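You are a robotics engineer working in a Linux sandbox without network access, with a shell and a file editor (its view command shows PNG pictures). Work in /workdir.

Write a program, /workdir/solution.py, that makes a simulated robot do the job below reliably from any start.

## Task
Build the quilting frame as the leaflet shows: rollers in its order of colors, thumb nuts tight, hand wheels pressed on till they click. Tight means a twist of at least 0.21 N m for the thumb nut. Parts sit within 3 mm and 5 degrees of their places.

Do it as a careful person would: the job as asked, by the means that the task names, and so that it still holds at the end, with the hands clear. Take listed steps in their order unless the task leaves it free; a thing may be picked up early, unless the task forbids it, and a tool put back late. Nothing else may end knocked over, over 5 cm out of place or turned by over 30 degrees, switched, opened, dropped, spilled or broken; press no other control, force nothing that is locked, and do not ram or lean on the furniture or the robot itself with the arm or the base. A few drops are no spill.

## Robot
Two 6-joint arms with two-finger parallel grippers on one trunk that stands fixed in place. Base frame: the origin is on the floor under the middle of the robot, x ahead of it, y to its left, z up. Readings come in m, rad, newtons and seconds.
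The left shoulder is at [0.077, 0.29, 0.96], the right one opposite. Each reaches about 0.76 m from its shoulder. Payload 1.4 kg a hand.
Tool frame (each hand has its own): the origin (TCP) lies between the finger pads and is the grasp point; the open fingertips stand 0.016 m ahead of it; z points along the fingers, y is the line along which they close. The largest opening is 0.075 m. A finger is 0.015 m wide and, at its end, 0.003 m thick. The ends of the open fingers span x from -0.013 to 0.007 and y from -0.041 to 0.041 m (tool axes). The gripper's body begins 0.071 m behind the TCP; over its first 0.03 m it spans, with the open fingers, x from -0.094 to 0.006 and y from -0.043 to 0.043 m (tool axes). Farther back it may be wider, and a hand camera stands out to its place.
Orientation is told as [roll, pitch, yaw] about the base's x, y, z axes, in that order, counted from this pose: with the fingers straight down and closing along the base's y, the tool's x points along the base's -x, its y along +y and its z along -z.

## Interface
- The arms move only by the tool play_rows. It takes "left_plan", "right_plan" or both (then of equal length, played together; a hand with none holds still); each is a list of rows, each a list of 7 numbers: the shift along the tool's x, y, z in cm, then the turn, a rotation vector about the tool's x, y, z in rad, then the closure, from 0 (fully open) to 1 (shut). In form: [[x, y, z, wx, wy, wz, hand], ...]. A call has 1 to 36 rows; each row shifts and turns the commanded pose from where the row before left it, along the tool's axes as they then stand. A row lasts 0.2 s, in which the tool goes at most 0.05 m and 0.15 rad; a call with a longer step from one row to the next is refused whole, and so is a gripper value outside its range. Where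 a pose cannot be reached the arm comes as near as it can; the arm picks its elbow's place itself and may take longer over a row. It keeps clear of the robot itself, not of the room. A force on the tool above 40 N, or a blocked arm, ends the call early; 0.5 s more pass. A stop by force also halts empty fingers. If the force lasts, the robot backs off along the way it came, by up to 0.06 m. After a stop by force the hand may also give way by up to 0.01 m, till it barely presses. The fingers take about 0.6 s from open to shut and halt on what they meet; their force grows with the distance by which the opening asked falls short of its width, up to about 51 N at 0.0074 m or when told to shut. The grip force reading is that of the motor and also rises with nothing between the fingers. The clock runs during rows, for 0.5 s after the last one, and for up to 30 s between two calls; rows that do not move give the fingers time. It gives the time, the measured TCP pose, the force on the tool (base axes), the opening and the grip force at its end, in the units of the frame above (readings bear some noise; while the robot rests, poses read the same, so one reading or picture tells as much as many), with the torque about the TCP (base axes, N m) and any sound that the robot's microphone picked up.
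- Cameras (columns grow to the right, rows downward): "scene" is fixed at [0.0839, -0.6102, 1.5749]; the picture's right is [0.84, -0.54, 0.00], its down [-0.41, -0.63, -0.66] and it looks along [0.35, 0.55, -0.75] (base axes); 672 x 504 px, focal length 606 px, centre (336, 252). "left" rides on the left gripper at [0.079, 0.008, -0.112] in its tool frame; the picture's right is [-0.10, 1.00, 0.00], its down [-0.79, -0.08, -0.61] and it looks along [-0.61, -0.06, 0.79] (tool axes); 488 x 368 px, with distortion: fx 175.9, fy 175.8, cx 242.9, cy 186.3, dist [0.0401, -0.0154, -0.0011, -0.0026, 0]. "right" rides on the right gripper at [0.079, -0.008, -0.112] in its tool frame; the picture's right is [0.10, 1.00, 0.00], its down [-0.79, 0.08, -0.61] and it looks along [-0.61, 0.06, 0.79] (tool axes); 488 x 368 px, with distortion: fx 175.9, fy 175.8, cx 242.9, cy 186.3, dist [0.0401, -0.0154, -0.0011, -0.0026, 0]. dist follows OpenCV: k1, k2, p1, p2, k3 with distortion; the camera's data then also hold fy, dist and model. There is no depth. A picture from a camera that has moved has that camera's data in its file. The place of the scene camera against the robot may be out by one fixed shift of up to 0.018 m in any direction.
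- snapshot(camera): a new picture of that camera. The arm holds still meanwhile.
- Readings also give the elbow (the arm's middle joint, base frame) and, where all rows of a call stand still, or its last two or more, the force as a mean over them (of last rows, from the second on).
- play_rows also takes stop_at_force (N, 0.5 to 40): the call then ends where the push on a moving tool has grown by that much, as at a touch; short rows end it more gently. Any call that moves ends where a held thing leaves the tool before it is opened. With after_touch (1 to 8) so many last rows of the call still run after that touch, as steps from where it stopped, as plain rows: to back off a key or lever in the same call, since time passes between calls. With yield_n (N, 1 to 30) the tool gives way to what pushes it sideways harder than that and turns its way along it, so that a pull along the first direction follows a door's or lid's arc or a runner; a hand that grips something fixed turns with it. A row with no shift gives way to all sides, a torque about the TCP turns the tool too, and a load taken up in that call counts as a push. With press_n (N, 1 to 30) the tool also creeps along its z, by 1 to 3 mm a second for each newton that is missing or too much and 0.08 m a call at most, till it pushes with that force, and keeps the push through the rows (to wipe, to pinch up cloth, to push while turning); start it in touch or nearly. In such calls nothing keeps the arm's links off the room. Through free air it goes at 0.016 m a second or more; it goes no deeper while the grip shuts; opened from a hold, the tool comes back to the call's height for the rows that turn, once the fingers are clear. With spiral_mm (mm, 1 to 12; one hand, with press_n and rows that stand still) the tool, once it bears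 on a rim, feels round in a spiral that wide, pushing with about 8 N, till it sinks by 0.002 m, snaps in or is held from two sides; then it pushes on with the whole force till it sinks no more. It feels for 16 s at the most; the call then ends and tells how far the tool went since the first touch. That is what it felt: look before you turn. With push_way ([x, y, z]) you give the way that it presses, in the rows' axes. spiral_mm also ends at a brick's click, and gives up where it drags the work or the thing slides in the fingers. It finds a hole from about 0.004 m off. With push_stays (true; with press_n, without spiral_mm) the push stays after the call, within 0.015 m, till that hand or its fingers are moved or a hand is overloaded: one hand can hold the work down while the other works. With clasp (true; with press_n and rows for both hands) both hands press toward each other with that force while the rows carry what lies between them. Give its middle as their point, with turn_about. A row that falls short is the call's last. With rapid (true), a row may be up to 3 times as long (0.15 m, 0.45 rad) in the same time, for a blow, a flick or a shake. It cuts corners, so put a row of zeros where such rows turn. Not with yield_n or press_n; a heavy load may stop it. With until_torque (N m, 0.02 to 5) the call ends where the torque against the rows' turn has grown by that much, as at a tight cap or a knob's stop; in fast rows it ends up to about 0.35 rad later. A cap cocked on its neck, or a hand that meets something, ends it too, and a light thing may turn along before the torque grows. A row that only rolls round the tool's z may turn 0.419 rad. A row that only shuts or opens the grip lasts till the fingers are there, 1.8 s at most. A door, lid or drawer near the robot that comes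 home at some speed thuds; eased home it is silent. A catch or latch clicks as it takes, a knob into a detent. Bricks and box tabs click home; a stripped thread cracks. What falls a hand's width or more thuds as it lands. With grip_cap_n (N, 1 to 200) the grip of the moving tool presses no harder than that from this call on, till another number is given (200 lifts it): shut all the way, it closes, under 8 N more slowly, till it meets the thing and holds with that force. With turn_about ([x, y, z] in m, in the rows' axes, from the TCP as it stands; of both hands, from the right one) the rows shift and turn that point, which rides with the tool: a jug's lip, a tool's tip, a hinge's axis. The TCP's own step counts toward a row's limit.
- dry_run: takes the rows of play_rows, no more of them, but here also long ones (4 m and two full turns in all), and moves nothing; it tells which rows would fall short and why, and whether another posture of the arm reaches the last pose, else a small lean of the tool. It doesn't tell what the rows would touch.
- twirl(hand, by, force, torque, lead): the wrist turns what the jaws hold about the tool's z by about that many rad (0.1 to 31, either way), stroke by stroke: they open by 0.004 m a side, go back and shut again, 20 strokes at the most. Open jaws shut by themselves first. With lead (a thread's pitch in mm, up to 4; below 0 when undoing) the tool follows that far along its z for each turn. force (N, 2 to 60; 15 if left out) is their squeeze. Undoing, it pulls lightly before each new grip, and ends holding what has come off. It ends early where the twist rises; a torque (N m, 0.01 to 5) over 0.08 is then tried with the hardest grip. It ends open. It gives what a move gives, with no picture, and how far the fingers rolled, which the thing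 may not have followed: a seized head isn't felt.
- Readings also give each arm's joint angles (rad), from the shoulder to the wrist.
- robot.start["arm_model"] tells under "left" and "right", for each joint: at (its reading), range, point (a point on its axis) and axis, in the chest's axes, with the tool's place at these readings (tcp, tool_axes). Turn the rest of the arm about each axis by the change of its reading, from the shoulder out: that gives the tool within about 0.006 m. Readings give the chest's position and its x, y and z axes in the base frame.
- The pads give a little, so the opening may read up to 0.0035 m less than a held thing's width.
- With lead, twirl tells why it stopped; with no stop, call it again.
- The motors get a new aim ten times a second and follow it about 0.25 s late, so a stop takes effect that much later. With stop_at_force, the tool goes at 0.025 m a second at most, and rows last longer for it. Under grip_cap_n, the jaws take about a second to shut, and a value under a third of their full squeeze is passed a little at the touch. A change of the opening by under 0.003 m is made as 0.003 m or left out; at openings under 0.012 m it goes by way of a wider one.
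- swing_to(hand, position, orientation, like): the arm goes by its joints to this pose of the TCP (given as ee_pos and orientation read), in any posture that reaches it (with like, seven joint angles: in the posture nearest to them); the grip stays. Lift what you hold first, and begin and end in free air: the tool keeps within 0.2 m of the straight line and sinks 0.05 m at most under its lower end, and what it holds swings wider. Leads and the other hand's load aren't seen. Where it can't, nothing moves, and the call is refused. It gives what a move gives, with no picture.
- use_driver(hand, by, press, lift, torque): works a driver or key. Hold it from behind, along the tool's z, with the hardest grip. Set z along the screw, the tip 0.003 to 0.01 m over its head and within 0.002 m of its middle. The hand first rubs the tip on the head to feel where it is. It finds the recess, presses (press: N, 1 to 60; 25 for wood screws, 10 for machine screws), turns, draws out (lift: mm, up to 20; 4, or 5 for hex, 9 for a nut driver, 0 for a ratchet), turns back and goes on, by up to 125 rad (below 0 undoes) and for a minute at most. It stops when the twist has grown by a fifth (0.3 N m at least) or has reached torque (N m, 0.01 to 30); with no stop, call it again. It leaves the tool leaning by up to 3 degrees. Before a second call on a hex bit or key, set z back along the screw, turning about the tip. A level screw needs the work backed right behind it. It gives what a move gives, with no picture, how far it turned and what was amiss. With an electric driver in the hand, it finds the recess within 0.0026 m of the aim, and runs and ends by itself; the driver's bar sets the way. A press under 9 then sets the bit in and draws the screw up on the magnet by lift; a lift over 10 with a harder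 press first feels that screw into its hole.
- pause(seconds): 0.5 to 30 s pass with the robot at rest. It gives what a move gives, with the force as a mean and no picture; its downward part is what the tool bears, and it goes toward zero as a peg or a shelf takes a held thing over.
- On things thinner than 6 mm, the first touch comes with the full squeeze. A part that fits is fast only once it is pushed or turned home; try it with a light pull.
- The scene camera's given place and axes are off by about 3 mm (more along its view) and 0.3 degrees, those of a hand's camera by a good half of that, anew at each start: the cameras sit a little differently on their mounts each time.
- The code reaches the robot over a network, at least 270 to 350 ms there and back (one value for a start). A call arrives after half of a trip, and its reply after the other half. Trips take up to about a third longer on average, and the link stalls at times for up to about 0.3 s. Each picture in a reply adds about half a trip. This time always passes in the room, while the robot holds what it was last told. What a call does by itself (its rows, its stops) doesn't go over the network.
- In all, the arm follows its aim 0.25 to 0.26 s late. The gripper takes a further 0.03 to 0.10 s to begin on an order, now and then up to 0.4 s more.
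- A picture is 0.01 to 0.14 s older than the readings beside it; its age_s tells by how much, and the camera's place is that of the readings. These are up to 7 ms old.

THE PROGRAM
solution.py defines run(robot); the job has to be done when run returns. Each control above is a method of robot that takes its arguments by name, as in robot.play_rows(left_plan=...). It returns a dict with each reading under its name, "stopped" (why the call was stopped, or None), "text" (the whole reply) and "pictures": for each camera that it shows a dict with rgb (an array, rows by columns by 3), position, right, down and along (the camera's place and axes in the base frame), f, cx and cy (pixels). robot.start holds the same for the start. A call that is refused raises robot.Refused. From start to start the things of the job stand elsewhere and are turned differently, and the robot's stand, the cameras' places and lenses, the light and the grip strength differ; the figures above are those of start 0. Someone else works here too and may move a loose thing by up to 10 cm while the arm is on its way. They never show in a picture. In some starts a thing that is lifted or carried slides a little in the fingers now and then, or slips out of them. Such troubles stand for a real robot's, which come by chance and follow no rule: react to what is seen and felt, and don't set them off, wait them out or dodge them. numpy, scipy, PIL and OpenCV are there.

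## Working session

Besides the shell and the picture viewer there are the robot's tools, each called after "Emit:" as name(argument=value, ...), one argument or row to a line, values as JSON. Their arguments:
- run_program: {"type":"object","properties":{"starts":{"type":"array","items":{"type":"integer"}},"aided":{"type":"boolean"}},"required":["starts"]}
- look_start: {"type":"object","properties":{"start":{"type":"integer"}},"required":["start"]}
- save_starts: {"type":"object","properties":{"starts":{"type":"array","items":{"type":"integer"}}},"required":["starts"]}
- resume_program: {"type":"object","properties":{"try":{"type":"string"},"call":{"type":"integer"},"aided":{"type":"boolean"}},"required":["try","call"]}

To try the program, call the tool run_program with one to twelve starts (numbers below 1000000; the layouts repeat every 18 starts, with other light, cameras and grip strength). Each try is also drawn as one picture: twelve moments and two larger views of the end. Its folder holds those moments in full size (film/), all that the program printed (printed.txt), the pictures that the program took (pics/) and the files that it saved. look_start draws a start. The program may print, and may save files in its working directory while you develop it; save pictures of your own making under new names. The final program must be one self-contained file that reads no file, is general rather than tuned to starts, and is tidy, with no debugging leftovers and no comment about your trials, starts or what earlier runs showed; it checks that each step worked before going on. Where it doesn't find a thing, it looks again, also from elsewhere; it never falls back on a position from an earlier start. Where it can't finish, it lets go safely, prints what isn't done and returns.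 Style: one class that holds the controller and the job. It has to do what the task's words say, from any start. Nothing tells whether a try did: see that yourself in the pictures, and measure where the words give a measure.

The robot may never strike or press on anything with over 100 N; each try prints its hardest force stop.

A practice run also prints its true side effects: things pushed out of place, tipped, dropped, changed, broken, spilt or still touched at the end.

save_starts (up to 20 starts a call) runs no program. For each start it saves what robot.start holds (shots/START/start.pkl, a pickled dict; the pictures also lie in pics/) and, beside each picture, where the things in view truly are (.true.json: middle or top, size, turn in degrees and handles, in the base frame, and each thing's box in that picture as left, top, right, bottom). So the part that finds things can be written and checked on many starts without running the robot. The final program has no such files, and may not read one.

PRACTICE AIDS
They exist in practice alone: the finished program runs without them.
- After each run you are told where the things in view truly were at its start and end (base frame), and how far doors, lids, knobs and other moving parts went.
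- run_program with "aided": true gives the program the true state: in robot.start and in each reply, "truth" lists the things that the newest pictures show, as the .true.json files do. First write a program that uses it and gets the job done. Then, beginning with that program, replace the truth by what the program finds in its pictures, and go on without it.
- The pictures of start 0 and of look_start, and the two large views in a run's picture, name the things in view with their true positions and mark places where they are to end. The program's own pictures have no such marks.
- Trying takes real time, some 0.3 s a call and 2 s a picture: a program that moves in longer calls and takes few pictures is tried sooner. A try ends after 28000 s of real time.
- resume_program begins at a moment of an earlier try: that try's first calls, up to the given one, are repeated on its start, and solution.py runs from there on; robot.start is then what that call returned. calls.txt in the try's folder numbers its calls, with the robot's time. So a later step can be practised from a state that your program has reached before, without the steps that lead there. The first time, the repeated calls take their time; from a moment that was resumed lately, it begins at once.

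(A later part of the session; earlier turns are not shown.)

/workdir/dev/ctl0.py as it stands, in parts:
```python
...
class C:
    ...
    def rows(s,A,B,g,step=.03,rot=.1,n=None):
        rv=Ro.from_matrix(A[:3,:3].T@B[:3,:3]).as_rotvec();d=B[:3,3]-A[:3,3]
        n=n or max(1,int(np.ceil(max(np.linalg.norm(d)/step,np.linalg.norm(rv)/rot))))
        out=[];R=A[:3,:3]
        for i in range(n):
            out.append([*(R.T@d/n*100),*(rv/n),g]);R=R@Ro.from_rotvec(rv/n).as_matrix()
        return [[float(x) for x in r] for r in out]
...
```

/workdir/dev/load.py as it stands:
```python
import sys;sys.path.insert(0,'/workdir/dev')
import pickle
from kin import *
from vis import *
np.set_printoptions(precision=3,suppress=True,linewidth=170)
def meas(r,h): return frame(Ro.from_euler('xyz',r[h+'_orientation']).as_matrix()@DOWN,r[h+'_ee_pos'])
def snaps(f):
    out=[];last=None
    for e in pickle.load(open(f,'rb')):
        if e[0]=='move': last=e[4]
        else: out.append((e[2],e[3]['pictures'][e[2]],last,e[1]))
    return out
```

Emit:
run_program(
  starts=[0,4,9,16],
)

```text
start 0: the program ran to its end; ended at 151 s after 81 calls; force stops 0; side effects: none; picture: runs/005_start0/film.png
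truly, at the start (base frame, m): frame base middle [0.548, -0.017, 0.792], turned -86.0 degrees; side cheek middle [0.537, -0.19, 0.767], turned -87.0 degrees; cap rail middle [0.533, -0.309, 0.747], turned -87.0 degrees; side cheek middle [0.545, -0.259, 0.767], turned -86.0 degrees; cap rail middle [0.507, -0.365, 0.747], turned -95.0 degrees; orange roller middle [0.551, 0.154, 0.76], turned -89.0 degrees; white roller middle [0.551, 0.258, 0.76], turned -89.0 degrees; blue roller middle [0.551, 0.206, 0.76], turned -89.0 degrees; washer middle [0.492, 0.433, 0.756], turned -6.0 degrees; washer middle [0.546, 0.427, 0.756], turned -6.0 degrees; washer middle [0.6, 0.421, 0.756], turned -6.0 degrees; washer middle [0.653, 0.415, 0.756], turned -6.0 degrees; hand wheel middle [0.418, 0.333, 0.749], turned 0.0 degrees; hand wheel middle [0.572, 0.337, 0.749], turned 7.0 degrees; hand wheel middle [0.691, 0.352, 0.749], turned 23.0 degrees; thumb nut middle [0.481, -0.429, 0.748], turned -30.0 degrees
truly, at the end (base frame, m): frame base middle [0.548, -0.017, 0.792], turned -86.0 degrees; side cheek middle [0.537, -0.19, 0.767], turned -87.0 degrees; cap rail middle [0.533, -0.312, 0.747], turned -88.0 degrees; side cheek middle [0.548, -0.278, 0.758], turned -88.0 degrees; cap rail middle [0.507, -0.365, 0.747], turned -95.0 degrees; orange roller middle [0.551, 0.154, 0.76], turned -89.0 degrees; white roller middle [0.551, 0.258, 0.76], turned -89.0 degrees; blue roller middle [0.551, 0.206, 0.76], turned -89.0 degrees; thumb nut middle [0.481, -0.429, 0.748], turned -30.0 degrees; thumb nut middle [0.538, -0.421, 0.748], turned -2.0 degrees; thumb nut middle [0.681, -0.319, 0.748], turned -5.0 degrees; thumb nut middle [0.717, -0.399, 0.748], turned -11.0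 degrees; roller cradle middle [0.558, 0.207, 0.751], turned -90.0 degrees; frame leaflet middle [0.793, -0.017, 0.873], turned -89.0 degrees
.4966  2.8677  3.2795  8.0147 -7.0908 -9.5925] F [4.4, 0.6, -2.3] op 0.075 []
snap left  wall 0.5
 left t 101.1 wall 1.3 stop None err mm [-0.7  3.   1. ] dq mrad [ -3.2574 -11.6657  16.8966 -17.2661  10.6622   7.3584] F [-5.9, -1.3, 0.4] op 0.075 []
snap left  wall 0.6
 left t 104.4 wall 1.4 stop None err mm [-3.4  0.1 -1.1] dq mrad [-2.1586 -2.057   6.8588  5.2993 -5.619  -9.3016] F [3.6, 1.1, -0.5] op 0.075 []
snap left  wall 0.5
 left t 107.2 wall 1.0 stop None err mm [-3.1  0.7 -1.7] dq mrad [ -5.2112   1.1017  -4.4144  20.8173 -11.0493 -12.2587] F [3.6, 0.6, -2.1] op 0.075 []
snap left  wall 0.5
 left t 111.0 wall 1.3 stop None err mm [0.2 2.4 0.9] dq mrad [ -1.592   -4.7919   3.1215  -3.9222   9.2037 -10.2566] F [-4.1, -0.5, -0.9] op 0.075 []
snap left  wall 0.5
 left t 114.8 wall 1.4 stop None err mm [ 0.  -0.8  2.2] dq mrad [  0.0539 -10.8373  12.2307 -11.3967  -4.4753  -6.8922] F [-7.5, 4.0, -1.3] op 0.075 []
snap left  wall 0.5
 left t 120.1 wall 2.2 stop None err mm [1.5 0.6 2. ] dq mrad [ -0.967  -18.0554  27.3083 -20.1473   5.0682  12.6567] F [-2.8, 2.9, 0.0] op 0.075 []
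snap left  wall 0.5
 left t 123.8 wall 1.5 stop None err mm [-0.8  2.9 -3.4] dq mrad [ 0.08    6.6183 -1.6848 10.6991  9.8744 -8.0912] F [6.1, -3.7, 0.4] op 0.075 []
snap left  wall 0.5
 left t 127.5 wall 1.5 stop None err mm [-0.5 -1.8 -2.6] dq mrad [ -1.7417   4.3018   0.1055  -3.9615 -11.993    8.8175] F [4.2, -5.0, -0.7] op 0.075 []
snap left  wall 0.5
 left t 131.6 wall 1.7 stop None err mm [-0.3  2.1  1.2] dq mrad [-1.2397 -5.3245  2.6069  5.6955  8.916  12.8943] F [-4.4, 6.3, -0.6] op 0.075 []
snap left  wall 0.6
 left t 136.1 wall 1.8 stop None err mm [ 0.1  0.3 -0.7] dq mrad [ 0.2417 -5.2974 10.1768 -9.4721  0.2037 -4.7583] F [-3.6, 1.4, -2.6] op 0.075 []
snap left  wall 0.5
 right t 139.6 wall 1.4 stop None err mm [ 2.4  2.5 -0.2] dq mrad [  1.4007 -12.2188  18.8283 -30.2021  -4.7963 -15.5993] F [-4.8, -4.6, -2.7] op 0.0298 []
 left t 144.0 wall 1.9 stop None err mm [-1.6  3.1 -1.9] dq mrad [-1.2108 -2.1633  7.9777  3.3489  9.9046 13.9319] F [1.8, 0.0, 0.5] op 0.075 []
snap left  wall 0.5
 right t 145.7 wall 0.6 stop None err mm [-19.7   0.8  -1.2] dq mrad [ -64.2874 -180.6854  336.322  -166.2292   -1.7963  902.9102] F [-0.8, -1.0, 0.1] op 0.0298 []
snap left  wall 0.5
 right t 150.4 wall 1.9 stop None err mm [-10.4  12.2  -3.5] dq mrad [  41.551  -161.3912  266.8784  -97.0799   -1.7963  823.4193] F [5.9, 2.9, 1.9] op 0.0 []
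snap left  wall 0.6
snap scene  wall 0.6

start 4: the program ran to its end; ended at 152 s after 81 calls; force stops 0; side effects: none; picture: runs/005_start4/film.png
truly, at the start (base frame, m): frame base middle [0.537, -0.014, 0.792], turned -97.0 degrees; side cheek middle [0.56, -0.19, 0.767], turned -90.0 degrees; cap rail middle [0.514, -0.3, 0.747], turned -99.0 degrees; side cheek middle [0.519, -0.236, 0.767], turned -90.0 degrees; cap rail middle [0.547, -0.361, 0.747], turned -86.0 degrees; orange roller middle [0.563, 0.167, 0.76], turned -90.0 degrees; white roller middle [0.563, 0.271, 0.76], turned -90.0 degrees; blue roller middle [0.563, 0.219, 0.76], turned -90.0 degrees; washer middle [0.485, 0.463, 0.756], turned -15.0 degrees; washer middle [0.537, 0.448, 0.756], turned -15.0 degrees; washer middle [0.589, 0.434, 0.756], turned -15.0 degrees; washer middle [0.641, 0.42, 0.756], turned -15.0 degrees; hand wheel middle [0.418, 0.356, 0.749], turned 4.0 degrees; hand wheel middle [0.524, 0.345, 0.749], turned 2.0 degrees; hand wheel middle [0.654, 0.346, 0.749], turned -7.0 degrees; thumb nut middle [0.441, -0.421, 0.748], turned 8.0 degrees
truly, at the end (base frame, m): frame base middle [0.537, -0.014, 0.792], turned -97.0 degrees; side cheek middle [0.56, -0.19, 0.767], turned -90.0 degrees; cap rail middle [0.513, -0.314, 0.747], turned -100.0 degrees; side cheek middle [0.526, -0.258, 0.75], turned -97.0 degrees; cap rail middle [0.547, -0.361, 0.747], turned -86.0 degrees; orange roller middle [0.563, 0.167, 0.76], turned -90.0 degrees; white roller middle [0.563, 0.271, 0.76], turned -90.0 degrees; blue roller middle [0.563, 0.219, 0.76], turned -90.0 degrees; washer middle [0.485, 0.463, 0.756], turned -15.0 degrees; washer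 middle [0.537, 0.448, 0.756], turned -15.0 degrees; washer middle [0.589, 0.434, 0.756], turned -15.0 degrees; washer middle [0.641, 0.42, 0.756], turned -15.0 degrees; hand wheel middle [0.418, 0.356, 0.749], turned 4.0 degrees; hand wheel middle [0.524, 0.345, 0.749], turned 2.0 degrees; hand wheel middle [0.654, 0.346, 0.749], turned -7.0 degrees; thumb nut middle [0.441, -0.421, 0.748], turned 8.0 degrees
66   7.8677  -1.7205  11.0147 -10.0908  -7.5925] F [3.9, -0.7, -1.0] op 0.075 []
snap left  wall 0.5
 left t 100.1 wall 1.2 stop None err mm [1.5 1.4 1.7] dq mrad [  0.7426  -5.6657   6.8966 -12.2661   8.6622  10.3584] F [-6.4, -1.0, 1.0] op 0.075 []
snap left  wall 0.6
 left t 103.3 wall 1.5 stop None err mm [-2.6 -0.8 -2.8] dq mrad [-0.1586  9.943  -7.1412 14.2993 -5.619  -9.3016] F [5.5, 1.5, -1.4] op 0.075 []
snap left  wall 0.6
 left t 106.2 wall 1.1 stop None err mm [-3.2 -1.7 -2.7] dq mrad [ 1.7888  2.1017 -1.4144 15.8173 -4.0493 -5.2587] F [4.0, 0.5, -2.0] op 0.075 []
snap left  wall 0.6
 left t 109.9 wall 1.5 stop None err mm [2.2 3.5 2.2] dq mrad [ -3.592   -2.7919  -5.8785  -3.9222   7.2037 -14.2566] F [-1.5, -0.8, -0.3] op 0.075 []
snap left  wall 0.5
 left t 113.7 wall 1.4 stop None err mm [ 0.3 -1.5  1.1] dq mrad [ -0.9461  -8.8373  12.2307 -15.3967 -12.4753 -12.8922] F [-7.9, 4.6, -2.5] op 0.075 []
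snap left  wall 0.5
 left t 118.9 wall 2.1 stop None err mm [ 1.9 -0.2  2.2] dq mrad [-0.967  -8.0554  8.3083 -9.1473  5.0682 10.6567] F [-5.7, 6.5, -1.2] op 0.075 []
snap left  wall 0.5
 left t 122.6 wall 1.4 stop None err mm [-0.7  2.4 -2.9] dq mrad [  1.08     5.6183  -1.6848  10.6991   9.8744 -11.0912] F [5.8, -3.4, 0.2] op 0.075 []
snap left  wall 0.5
 left t 126.2 wall 1.4 stop None err mm [-2.  -2.7 -1.1] dq mrad [ 3.2583 -1.6982  6.1055 -2.9615 -8.993  13.8175] F [4.4, -3.7, -1.4] op 0.075 []
snap left  wall 0.5
 left t 130.4 wall 1.5 stop None err mm [-0.9  1.7  0. ] dq mrad [ 0.7603 -1.3245  0.6069  7.6955  7.916  11.8943] F [-6.4, 6.2, -0.9] op 0.075 []
snap left  wall 0.6
 left t 134.9 wall 1.7 stop None err mm [ 1.9  1.1 -1.4] dq mrad [ -1.7583   4.7026  -0.8232  -4.4721   2.2037 -11.7583] F [-1.7, 0.4, -2.1] op 0.075 []
snap left  wall 0.5
 right t 138.3 wall 1.3 stop None err mm [ 3.8 -0.1  0. ] dq mrad [ -6.5993 -10.2188  15.8283 -26.2021 -10.7963 -24.5993] F [-5.6, -4.8, -1.5] op 0.0301 []
 left t 142.7 wall 2.1 stop None err mm [-2.2  1.4 -1.8] dq mrad [ 2.7892  0.8367  1.9777  5.3489 11.9046 15.9319] F [2.9, -0.9, 0.5] op 0.075 []
snap left  wall 0.6
 right t 145.4 wall 1.0 stop None err mm [-16.1  -3.7  -3.5] dq mrad [ -43.2874 -156.6854  301.322  -162.2292   -6.7963  546.9102] F [-7.2, -4.9, -3.3] op 0.0301 []
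snap left  wall 0.5
 right t 150.8 wall 2.0 stop None err mm [-11.    8.   -6.3] dq mrad [  25.551  -156.3912  268.8784 -125.0799   -3.7963  589.4193] F [4.7, 2.0, 1.5] op 0.0 []
snap left  wall 0.5
snap scene  wall 0.7

start 9: the program ran to its end; ended at 151 s after 81 calls; force stops 0; side effects: none; picture: runs/005_start9/film.png
truly, at the start (base frame, m): frame base middle [0.543, -0.015, 0.792], turned -91.0 degrees; side cheek middle [0.553, -0.203, 0.767], turned -93.0 degrees; cap rail middle [0.553, -0.307, 0.747], turned -89.0 degrees; side cheek middle [0.485, -0.251, 0.767], turned -91.0 degrees; cap rail middle [0.659, -0.36, 0.747], turned -83.0 degrees; orange roller middle [0.593, 0.179, 0.76], turned -90.0 degrees; white roller middle [0.593, 0.283, 0.76], turned -90.0 degrees; blue roller middle [0.593, 0.231, 0.76], turned -90.0 degrees; washer middle [0.436, 0.425, 0.756], turned -1.0 degrees; washer middle [0.49, 0.425, 0.756], turned -1.0 degrees; washer middle [0.544, 0.424, 0.756], turned -1.0 degrees; washer middle [0.598, 0.423, 0.756], turned -1.0 degrees; hand wheel middle [0.441, 0.323, 0.749], turned 8.0 degrees; hand wheel middle [0.545, 0.348, 0.749], turned 8.0 degrees; hand wheel middle [0.635, 0.339, 0.749], turned 3.0 degrees; thumb nut middle [0.413, -0.402, 0.748], turned -12.0 degrees
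truly, at the end (base frame, m): frame base middle [0.543, -0.015, 0.792], turned -91.0 degrees; side cheek middle [0.553, -0.203, 0.767], turned -93.0 degrees; cap rail middle [0.555, -0.333, 0.747], turned -84.0 degrees; side cheek middle [0.487, -0.292, 0.757], turned -90.0 degrees; cap rail middle [0.659, -0.36, 0.747], turned -83.0 degrees; orange roller middle [0.593, 0.179, 0.76], turned -90.0 degrees; white roller middle [0.593, 0.283, 0.76], turned -90.0 degrees; blue roller middle [0.593, 0.231, 0.76], turned -90.0 degrees; washer middle [0.49, 0.425, 0.756], turned -1.0 degrees; hand wheel middle [0.441, 0.323, 0.749], turned 8.0 degrees; hand wheel middle [0.635, 0.339, 0.749], turned 3.0 degrees; thumb nut middle [0.413, -0.404, 0.748], turned -10.0 degrees; thumb nut middle [0.405, -0.371, 0.748], turned -84.0 degrees; thumb nut middle [0.518, -0.363, 0.748], turned -10.0 degrees; thumb nut middle [0.555, -0.438, 0.748], turned 5.0 degrees; roller cradle middle [0.599, 0.232, 0.751], turned -90.0 degrees
   4.8677   0.2795   9.0147 -10.0908  -9.5925] F [4.5, -0.9, -1.9] op 0.075 []
snap left  wall 0.5
 left t 100.5 wall 1.5 stop None err mm [-0.8  0.7  0.5] dq mrad [  0.7426 -12.6657  21.8966 -20.2661  10.6622  10.3584] F [-5.5, -1.8, -0.4] op 0.075 []
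snap left  wall 0.6
 left t 103.8 wall 1.3 stop None err mm [-3.1 -0.6 -3.2] dq mrad [ -4.1586   4.943    3.8588   3.2993 -11.619  -12.3016] F [3.7, 1.8, -0.8] op 0.075 []
snap left  wall 0.5
 left t 106.6 wall 1.2 stop None err mm [-4.5 -1.1 -2.7] dq mrad [ -3.2112  -0.8983   5.5856   9.8173 -13.0493  -8.2587] F [3.5, 0.1, -2.6] op 0.075 []
snap left  wall 0.6
 left t 110.3 wall 1.3 stop None err mm [0.6 1.  1. ] dq mrad [ 1.408  -4.7919  0.1215 -1.9222  9.2037 -3.2566] F [-4.0, -0.2, -0.5] op 0.075 []
snap left  wall 0.5
 left t 114.2 wall 1.4 stop None err mm [-1.7 -2.2  0. ] dq mrad [  2.0539  -5.8373  11.2307  -6.3967 -11.4753  -5.8922] F [2.1, -2.1, 1.8] op 0.075 []
snap left  wall 0.6
 left t 119.4 wall 1.9 stop None err mm [2.2 0.1 3. ] dq mrad [ -2.967  -11.0554  11.3083 -11.1473   5.0682  12.6567] F [0.3, 0.6, 0.3] op 0.075 []
snap left  wall 0.5
 left t 123.1 wall 1.4 stop None err mm [-0.6  2.7 -3.5] dq mrad [ 0.08    5.6183  3.3152  3.6991  9.8744 -8.0912] F [4.6, -1.8, -1.0] op 0.075 []
snap left  wall 0.6
 left t 126.8 wall 1.3 stop None err mm [-0.7 -2.5 -1.9] dq mrad [  0.2583   2.3018   0.1055  -3.9615 -13.993    9.8175] F [3.8, -1.7, -0.5] op 0.075 []
snap left  wall 0.5
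 left t 130.9 wall 1.7 stop None err mm [ 1.7  1.6 -0.7] dq mrad [-1.2397  3.6755 -4.3931  4.6955 10.916   7.8943] F [-5.3, 6.7, -0.5] op 0.075 []
snap left  wall 0.6
 left t 135.4 wall 1.8 stop None err mm [ 0.9 -0.1 -0.5] dq mrad [ 0.2417 -0.2974  3.1768 -6.4721  0.2037 -8.7583] F [-3.1, 0.6, -2.8] op 0.075 []
snap left  wall 0.5
 right t 138.8 wall 1.3 stop None err mm [ 4.2  1.4 -1.8] dq mrad [ -3.5993  -3.2188  11.8283 -28.2021  -3.7963 -17.5993] F [-5.1, -3.5, -2.7] op 0.0306 []
 left t 143.2 wall 1.9 stop None err mm [-1.8  2.4 -1.4] dq mrad [ 0.7892 -2.1633  5.9777  3.3489  9.9046 13.9319] F [4.0, -1.1, 0.5] op 0.075 []
snap left  wall 0.5
 right t 144.8 wall 0.6 stop None err mm [-19.8  -0.7  -3.1] dq mrad [ -65.2874 -178.6854  340.322  -166.2292    0.2037  899.9102] F [4.7, 3.2, 1.1] op 0.0306 []
snap left  wall 0.5
 right t 149.5 wall 2.0 stop None err mm [-10.5  11.9  -4. ] dq mrad [  41.551  -163.3912  270.8784  -99.0799   -1.7963  826.4193] F [5.3, 3.0, 1.6] op 0.0 []
snap left  wall 0.6
snap scene  wall 0.6

start 16: the program ran to its end; ended at 153 s after 81 calls; force stops 0; side effects: none; picture: runs/005_start16/film.png
truly, at the start (base frame, m): frame base middle [0.556, -0.01, 0.792], turned -91.0 degrees; side cheek middle [0.543, -0.182, 0.767], turned -88.0 degrees; cap rail middle [0.555, -0.309, 0.747], turned -92.0 degrees; side cheek middle [0.566, -0.244, 0.767], turned -81.0 degrees; cap rail middle [0.55, -0.359, 0.747], turned -88.0 degrees; orange roller middle [0.572, 0.174, 0.76], turned -92.0 degrees; white roller middle [0.576, 0.278, 0.76], turned -92.0 degrees; blue roller middle [0.574, 0.226, 0.76], turned -92.0 degrees; washer middle [0.445, 0.455, 0.756], turned -12.0 degrees; washer middle [0.497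, 0.444, 0.756], turned -12.0 degrees; washer middle [0.55, 0.432, 0.756], turned -12.0 degrees; washer middle [0.603, 0.421, 0.756], turned -12.0 degrees; hand wheel middle [0.416, 0.324, 0.749], turned -2.0 degrees; hand wheel middle [0.556, 0.35, 0.749], turned -28.0 degrees; hand wheel middle [0.65, 0.357, 0.749], turned -32.0 degrees; thumb nut middle [0.44, -0.421, 0.748], turned -17.0 degrees
truly, at the end (base frame, m): frame base middle [0.556, -0.01, 0.792], turned -91.0 degrees; side cheek middle [0.543, -0.182, 0.767], turned -88.0 degrees; cap rail middle [0.555, -0.309, 0.747], turned -92.0 degrees; side cheek middle [0.566, -0.244, 0.767], turned -81.0 degrees; cap rail middle [0.55, -0.359, 0.747], turned -88.0 degrees; orange roller middle [0.572, 0.174, 0.76], turned -92.0 degrees; white roller middle [0.576, 0.278, 0.76], turned -92.0 degrees; blue roller middle [0.574, 0.226, 0.76], turned -92.0 degrees; washer middle [0.445, 0.455, 0.756], turned -12.0 degrees; washer middle [0.497, 0.444, 0.756], turned -12.0 degrees; washer middle [0.55, 0.432, 0.756], turned -12.0 degrees; washer middle [0.603, 0.421, 0.756], turned -12.0 degrees; hand wheel middle [0.416, 0.324, 0.749], turned -2.0 degrees; hand wheel middle [0.556, 0.35, 0.749], turned -28.0 degrees; hand wheel middle [0.65, 0.357, 0.749], turned -32.0 degrees; thumb nut middle [0.44, -0.421, 0.748], turned -17.0 degrees
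.4966  4.8677 -1.7205 13.0147 -8.0908 -4.5925] F [4.9, 0.3, -1.8] op 0.0749 []
snap left  wall 0.5
 left t 101.1 wall 1.3 stop None err mm [1.  2.5 2.6] dq mrad [-3.2574 -7.6657  4.8966 -6.2661  6.6622  7.3584] F [-6.4, -1.7, 0.1] op 0.0749 []
snap left  wall 0.5
 left t 104.4 wall 1.2 stop None err mm [-2.8 -0.3 -2.9] dq mrad [-2.1586  6.943  -2.1412  9.2993 -6.619  -9.3016] F [2.1, 0.2, -1.6] op 0.0749 []
snap left  wall 0.5
 left t 107.3 wall 1.0 stop None err mm [-2.9 -0.7 -2.3] dq mrad [ -1.2112   2.1017  -2.4144  15.8173 -11.0493  -8.2587] F [3.0, 0.6, -2.1] op 0.0749 []
snap left  wall 0.5
 left t 111.0 wall 1.5 stop None err mm [0.7 1.7 0.7] dq mrad [-1.592  -2.7919  1.1215 -3.9222  3.2037 -7.2566] F [-6.4, -1.3, 0.1] op 0.0749 []
snap left  wall 0.5
 left t 114.9 wall 1.6 stop None err mm [-0.2 -1.3  0.9] dq mrad [ -0.9461 -15.8373  28.2307 -22.3967  -9.4753  -6.8922] F [-8.4, 4.9, -2.2] op 0.0749 []
snap left  wall 0.5
 left t 120.2 wall 1.9 stop None err mm [-1.2  2.4 -2.7] dq mrad [ -0.967  -13.0554  36.3083 -13.1473   5.0682   5.6567] F [6.6, -5.6, 2.0] op 0.0749 []
snap left  wall 0.5
 left t 123.9 wall 1.4 stop None err mm [-0.7  1.5 -2.9] dq mrad [ 1.08    5.6183 -1.6848  6.6991  6.8744 -6.0912] F [4.6, -3.9, 1.1] op 0.0749 []
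snap left  wall 0.6
 left t 127.7 wall 1.6 stop None err mm [-0.5 -3.1 -1.9] dq mrad [ 3.2583  4.3018  0.1055 -3.9615 -6.993   9.8175] F [3.3, -3.8, -0.8] op 0.0749 []
snap left  wall 0.5
 left t 131.7 wall 1.4 stop None err mm [-1.5  3.6  1.2] dq mrad [ -1.2397 -13.3245  18.6069   0.6955   7.916    7.8943] F [-4.9, 6.4, -0.6] op 0.0749 []
snap left  wall 0.6
 left t 136.2 wall 1.7 stop None err mm [ 1.  -1.3  0.1] dq mrad [ 3.2417 -5.2974  4.1768 -9.4721  0.2037 -4.7583] F [-5.4, 2.8, -2.7] op 0.0749 []
snap left  wall 0.4
 right t 139.7 wall 1.3 stop None err mm [11.2  7.4 -1.4] dq mrad [  0.4007 -13.2188  22.8283 -75.2021  -4.7963 -13.5993] F [-4.5, -3.2, -2.4] op 0.0301 []
 left t 144.2 wall 1.9 stop None err mm [-0.7  3.5 -0.5] dq mrad [-4.2108 -2.1633  1.9777  6.3489  7.9046  3.9319] F [-1.4, 0.7, -1.0] op 0.0749 []
snap left  wall 0.5
 right t 146.4 wall 0.8 stop None err mm [-5.1  8.4 -4.2] dq mrad [ -55.2874 -166.6854  315.322  -229.2292   -3.7963  766.9102] F [-3.7, -2.5, -1.9] op 0.0301 []
snap left  wall 0.5
 right t 151.8 wall 2.1 stop None err mm [-10.7  10.9  -5.1] dq mrad [  37.551  -180.3912  299.8784 -125.0799   -4.7963  826.4193] F [4.2, 2.7, -0.3] op 0.0 []
snap left  wall 0.6
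snap scene  wall 0.5
```

```bash
cd /workdir
python3 - <<'E'
import sys;sys.path.insert(0,'dev')
from load import *
S=snaps('runs/005_start16/log.pkl');print(len(S))
def g(i,box,sc,gain=1):
    im=np.clip(S[i][1]['rgb'][::-1,::-1,::-1].astype(float)*gain,0,255).astype(np.uint8);x,y,w,h=box
    return cv2.resize(im[y:y+h,x:x+w],None,fx=sc,fy=sc,interpolation=cv2.INTER_CUBIC)
cv2.imwrite('v/a.png',np.vstack([np.hstack([g(-4,(0,0,488,368),2,1.6),g(-3,(0,0,488,368),2,1.6)]),np.hstack([g(6,(0,0,488,368),2),g(23,(0,0,488,368),2)])]))
E
```

```text
40
```

View /workdir/v/a.png

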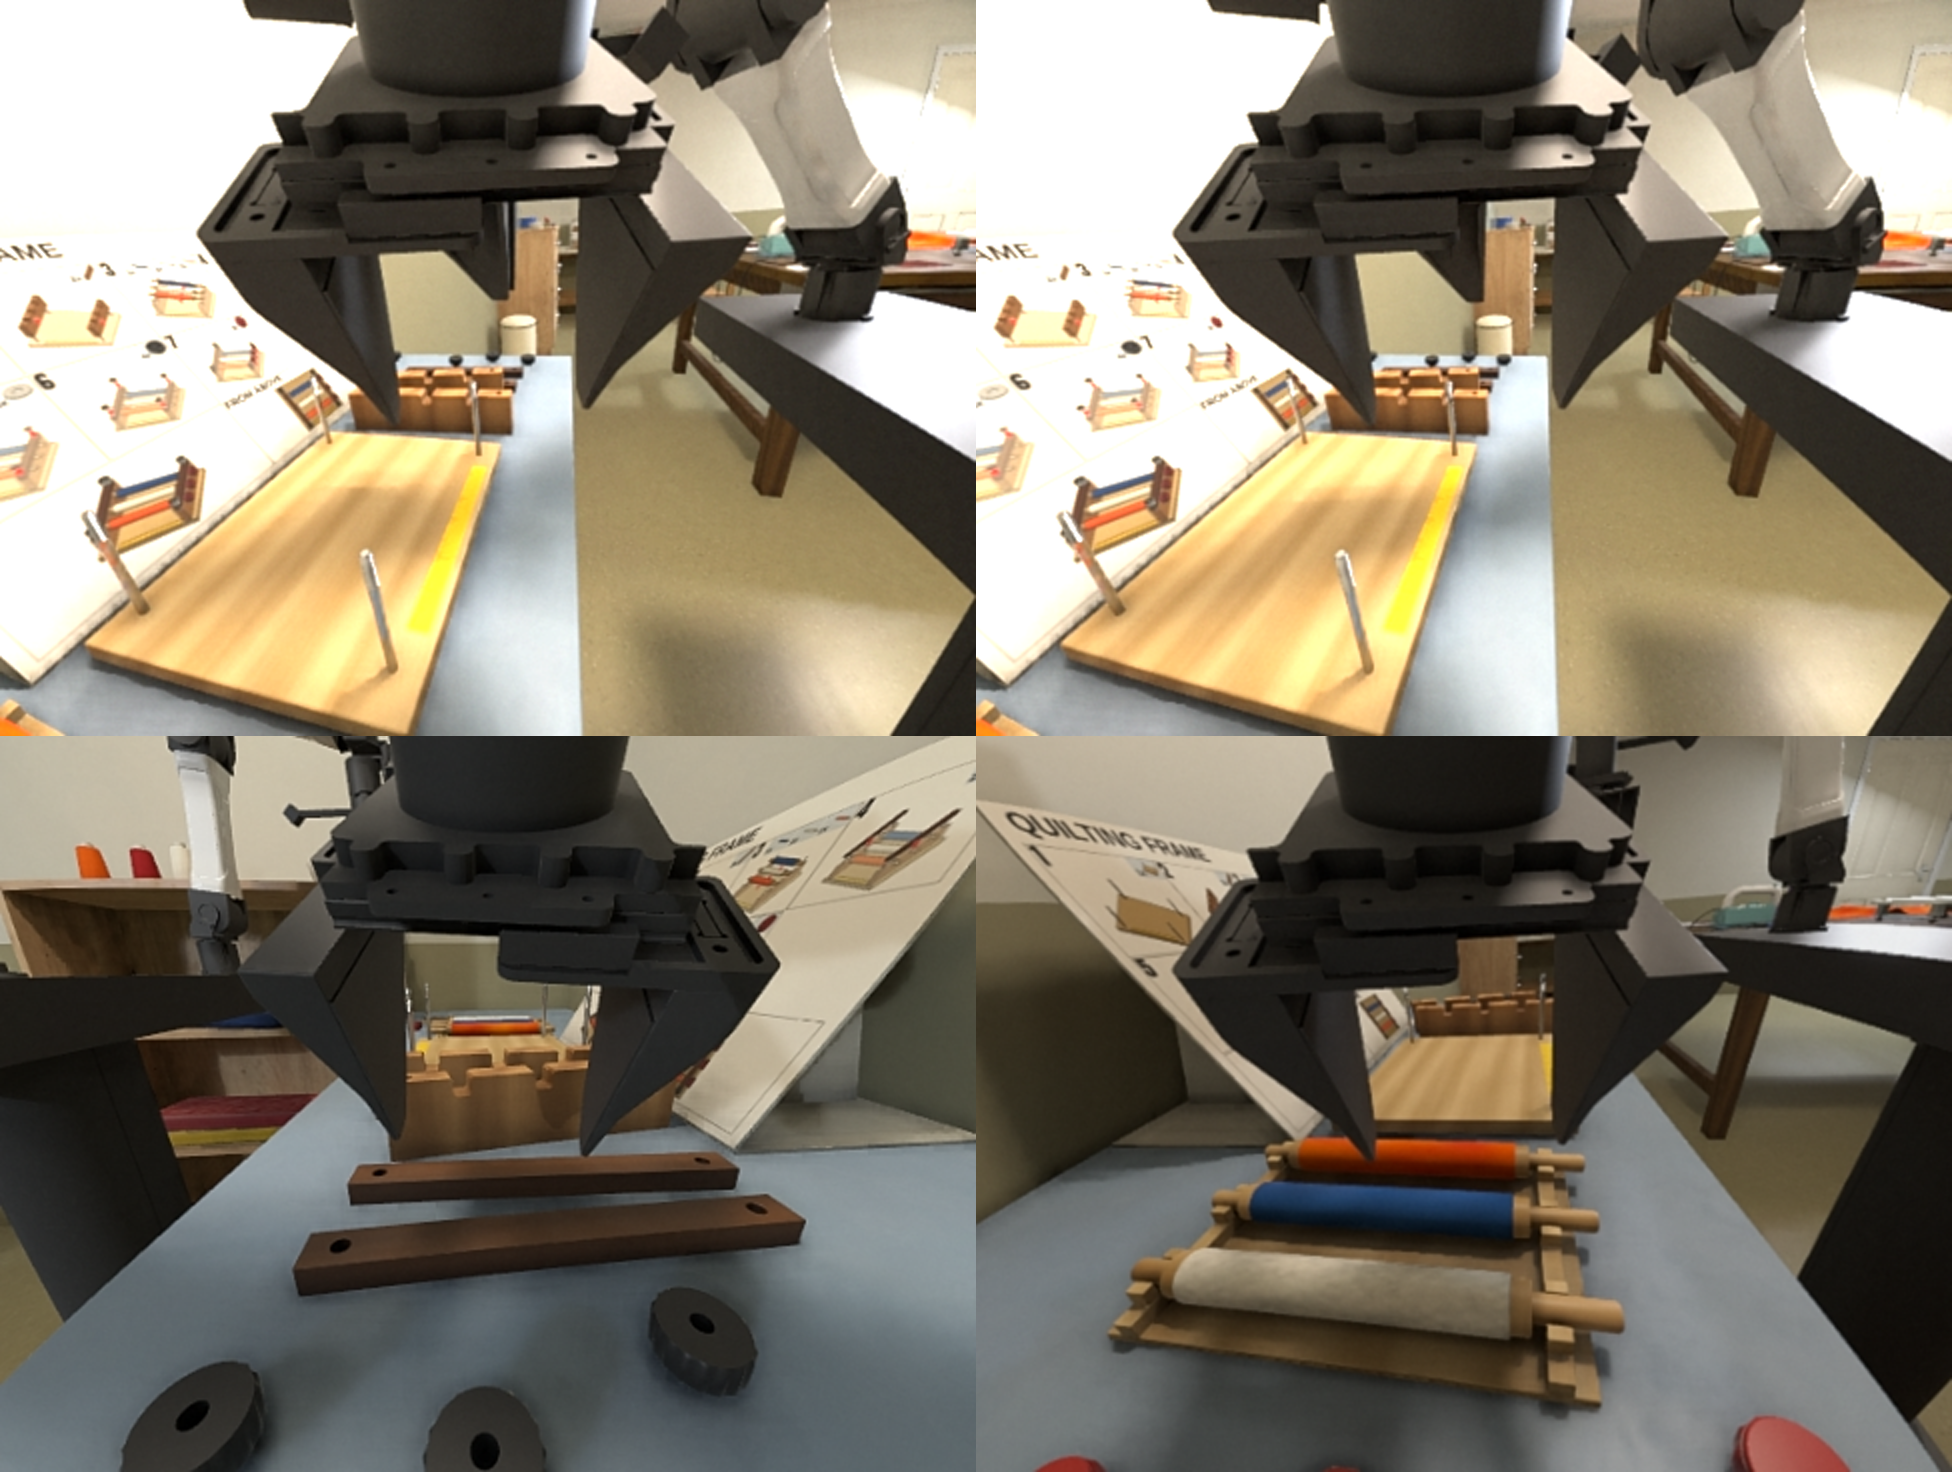

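```bash
cd /workdir && ls -la . dev runs && wc -l dev/*.py
```

```text
.:
total 44
drwxr-xr-x  8 agent agent 4096 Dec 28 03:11 .
drwxr-xr-x 22 root  root  4096 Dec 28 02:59 ..
drwxr-xr-x  2 agent agent 4096 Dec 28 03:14 dev
drwxr-xr-x  2 agent agent 4096 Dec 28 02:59 pics
drwxr-xr-x  9 agent agent 4096 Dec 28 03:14 runs
drwxr-xr-x 20 agent agent 4096 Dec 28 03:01 shots
-rw-r--r--  1 agent agent 5100 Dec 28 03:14 solution.py
drwxr-xr-x  3 agent agent 4096 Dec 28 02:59 start0
drwxr-xr-x  2 agent agent 4096 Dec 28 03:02 v

dev:
total 88
drwxr-xr-x 2 agent agent 4096 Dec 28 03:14 .
drwxr-xr-x 8 agent agent 4096 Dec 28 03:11 ..
-rw-r--r-- 1 agent agent 2643 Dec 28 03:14 ba.py
-rw-r--r-- 1 agent agent 1822 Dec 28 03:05 ctl0.py
-rw-r--r-- 1 agent agent  830 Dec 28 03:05 e1.py
-rw-r--r-- 1 agent agent 1573 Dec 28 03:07 e2.py
-rw-r--r-- 1 agent agent 1462 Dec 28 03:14 e3.py
-rw-r--r-- 1 agent agent 1238 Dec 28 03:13 f1.py
-rw-r--r-- 1 agent agent 1550 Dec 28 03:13 f2.py
-rw-r--r-- 1 agent agent 1029 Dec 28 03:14 f3.py
-rw-r--r-- 1 agent agent 2534 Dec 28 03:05 kin.py
-rw-r--r-- 1 agent agent 1049 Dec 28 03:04 kin0.py
-rw-r--r-- 1 agent agent 1816 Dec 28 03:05 kin_.py
-rw-r--r-- 1 agent agent  449 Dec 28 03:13 load.py
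-rw-r--r-- 1 agent agent 1973 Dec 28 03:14 models.py
-rw-r--r-- 1 agent agent  786 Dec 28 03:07 mont.py
-rw-r--r-- 1 agent agent  457 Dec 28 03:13 mount.pkl
-rw-r--r-- 1 agent agent 1035 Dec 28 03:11 stiff.py
-rw-r--r-- 1 agent agent 1232 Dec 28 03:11 tri.py
-rw-r--r-- 1 agent agent 9298 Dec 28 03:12 vis.py

runs:
total 36
drwxr-xr-x 9 agent agent 4096 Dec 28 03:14 .
drwxr-xr-x 8 agent agent 4096 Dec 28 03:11 ..
drwxr-xr-x 3 agent agent 4096 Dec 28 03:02 002_start11
drwxr-xr-x 4 agent agent 4096 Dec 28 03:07 003_start2
drwxr-xr-x 4 agent agent 4096 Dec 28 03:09 004_start2
drwxr-xr-x 4 agent agent 4096 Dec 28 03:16 005_start0
drwxr-xr-x 4 agent agent 4096 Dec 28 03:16 005_start16
drwxr-xr-x 4 agent agent 4096 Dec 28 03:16 005_start4
drwxr-xr-x 4 agent agent 4096 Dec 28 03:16 005_start9
   41 dev/ba.py
   30 dev/ctl0.py
   16 dev/e1.py
   31 dev/e2.py
   14 dev/e3.py
   22 dev/f1.py
   27 dev/f2.py
   14 dev/f3.py
   49 dev/kin.py
   19 dev/kin0.py
   35 dev/kin_.py
   12 dev/load.py
   24 dev/models.py
   15 dev/mont.py
   22 dev/stiff.py
   18 dev/tri.py
  132 dev/vis.py
  521 total
```

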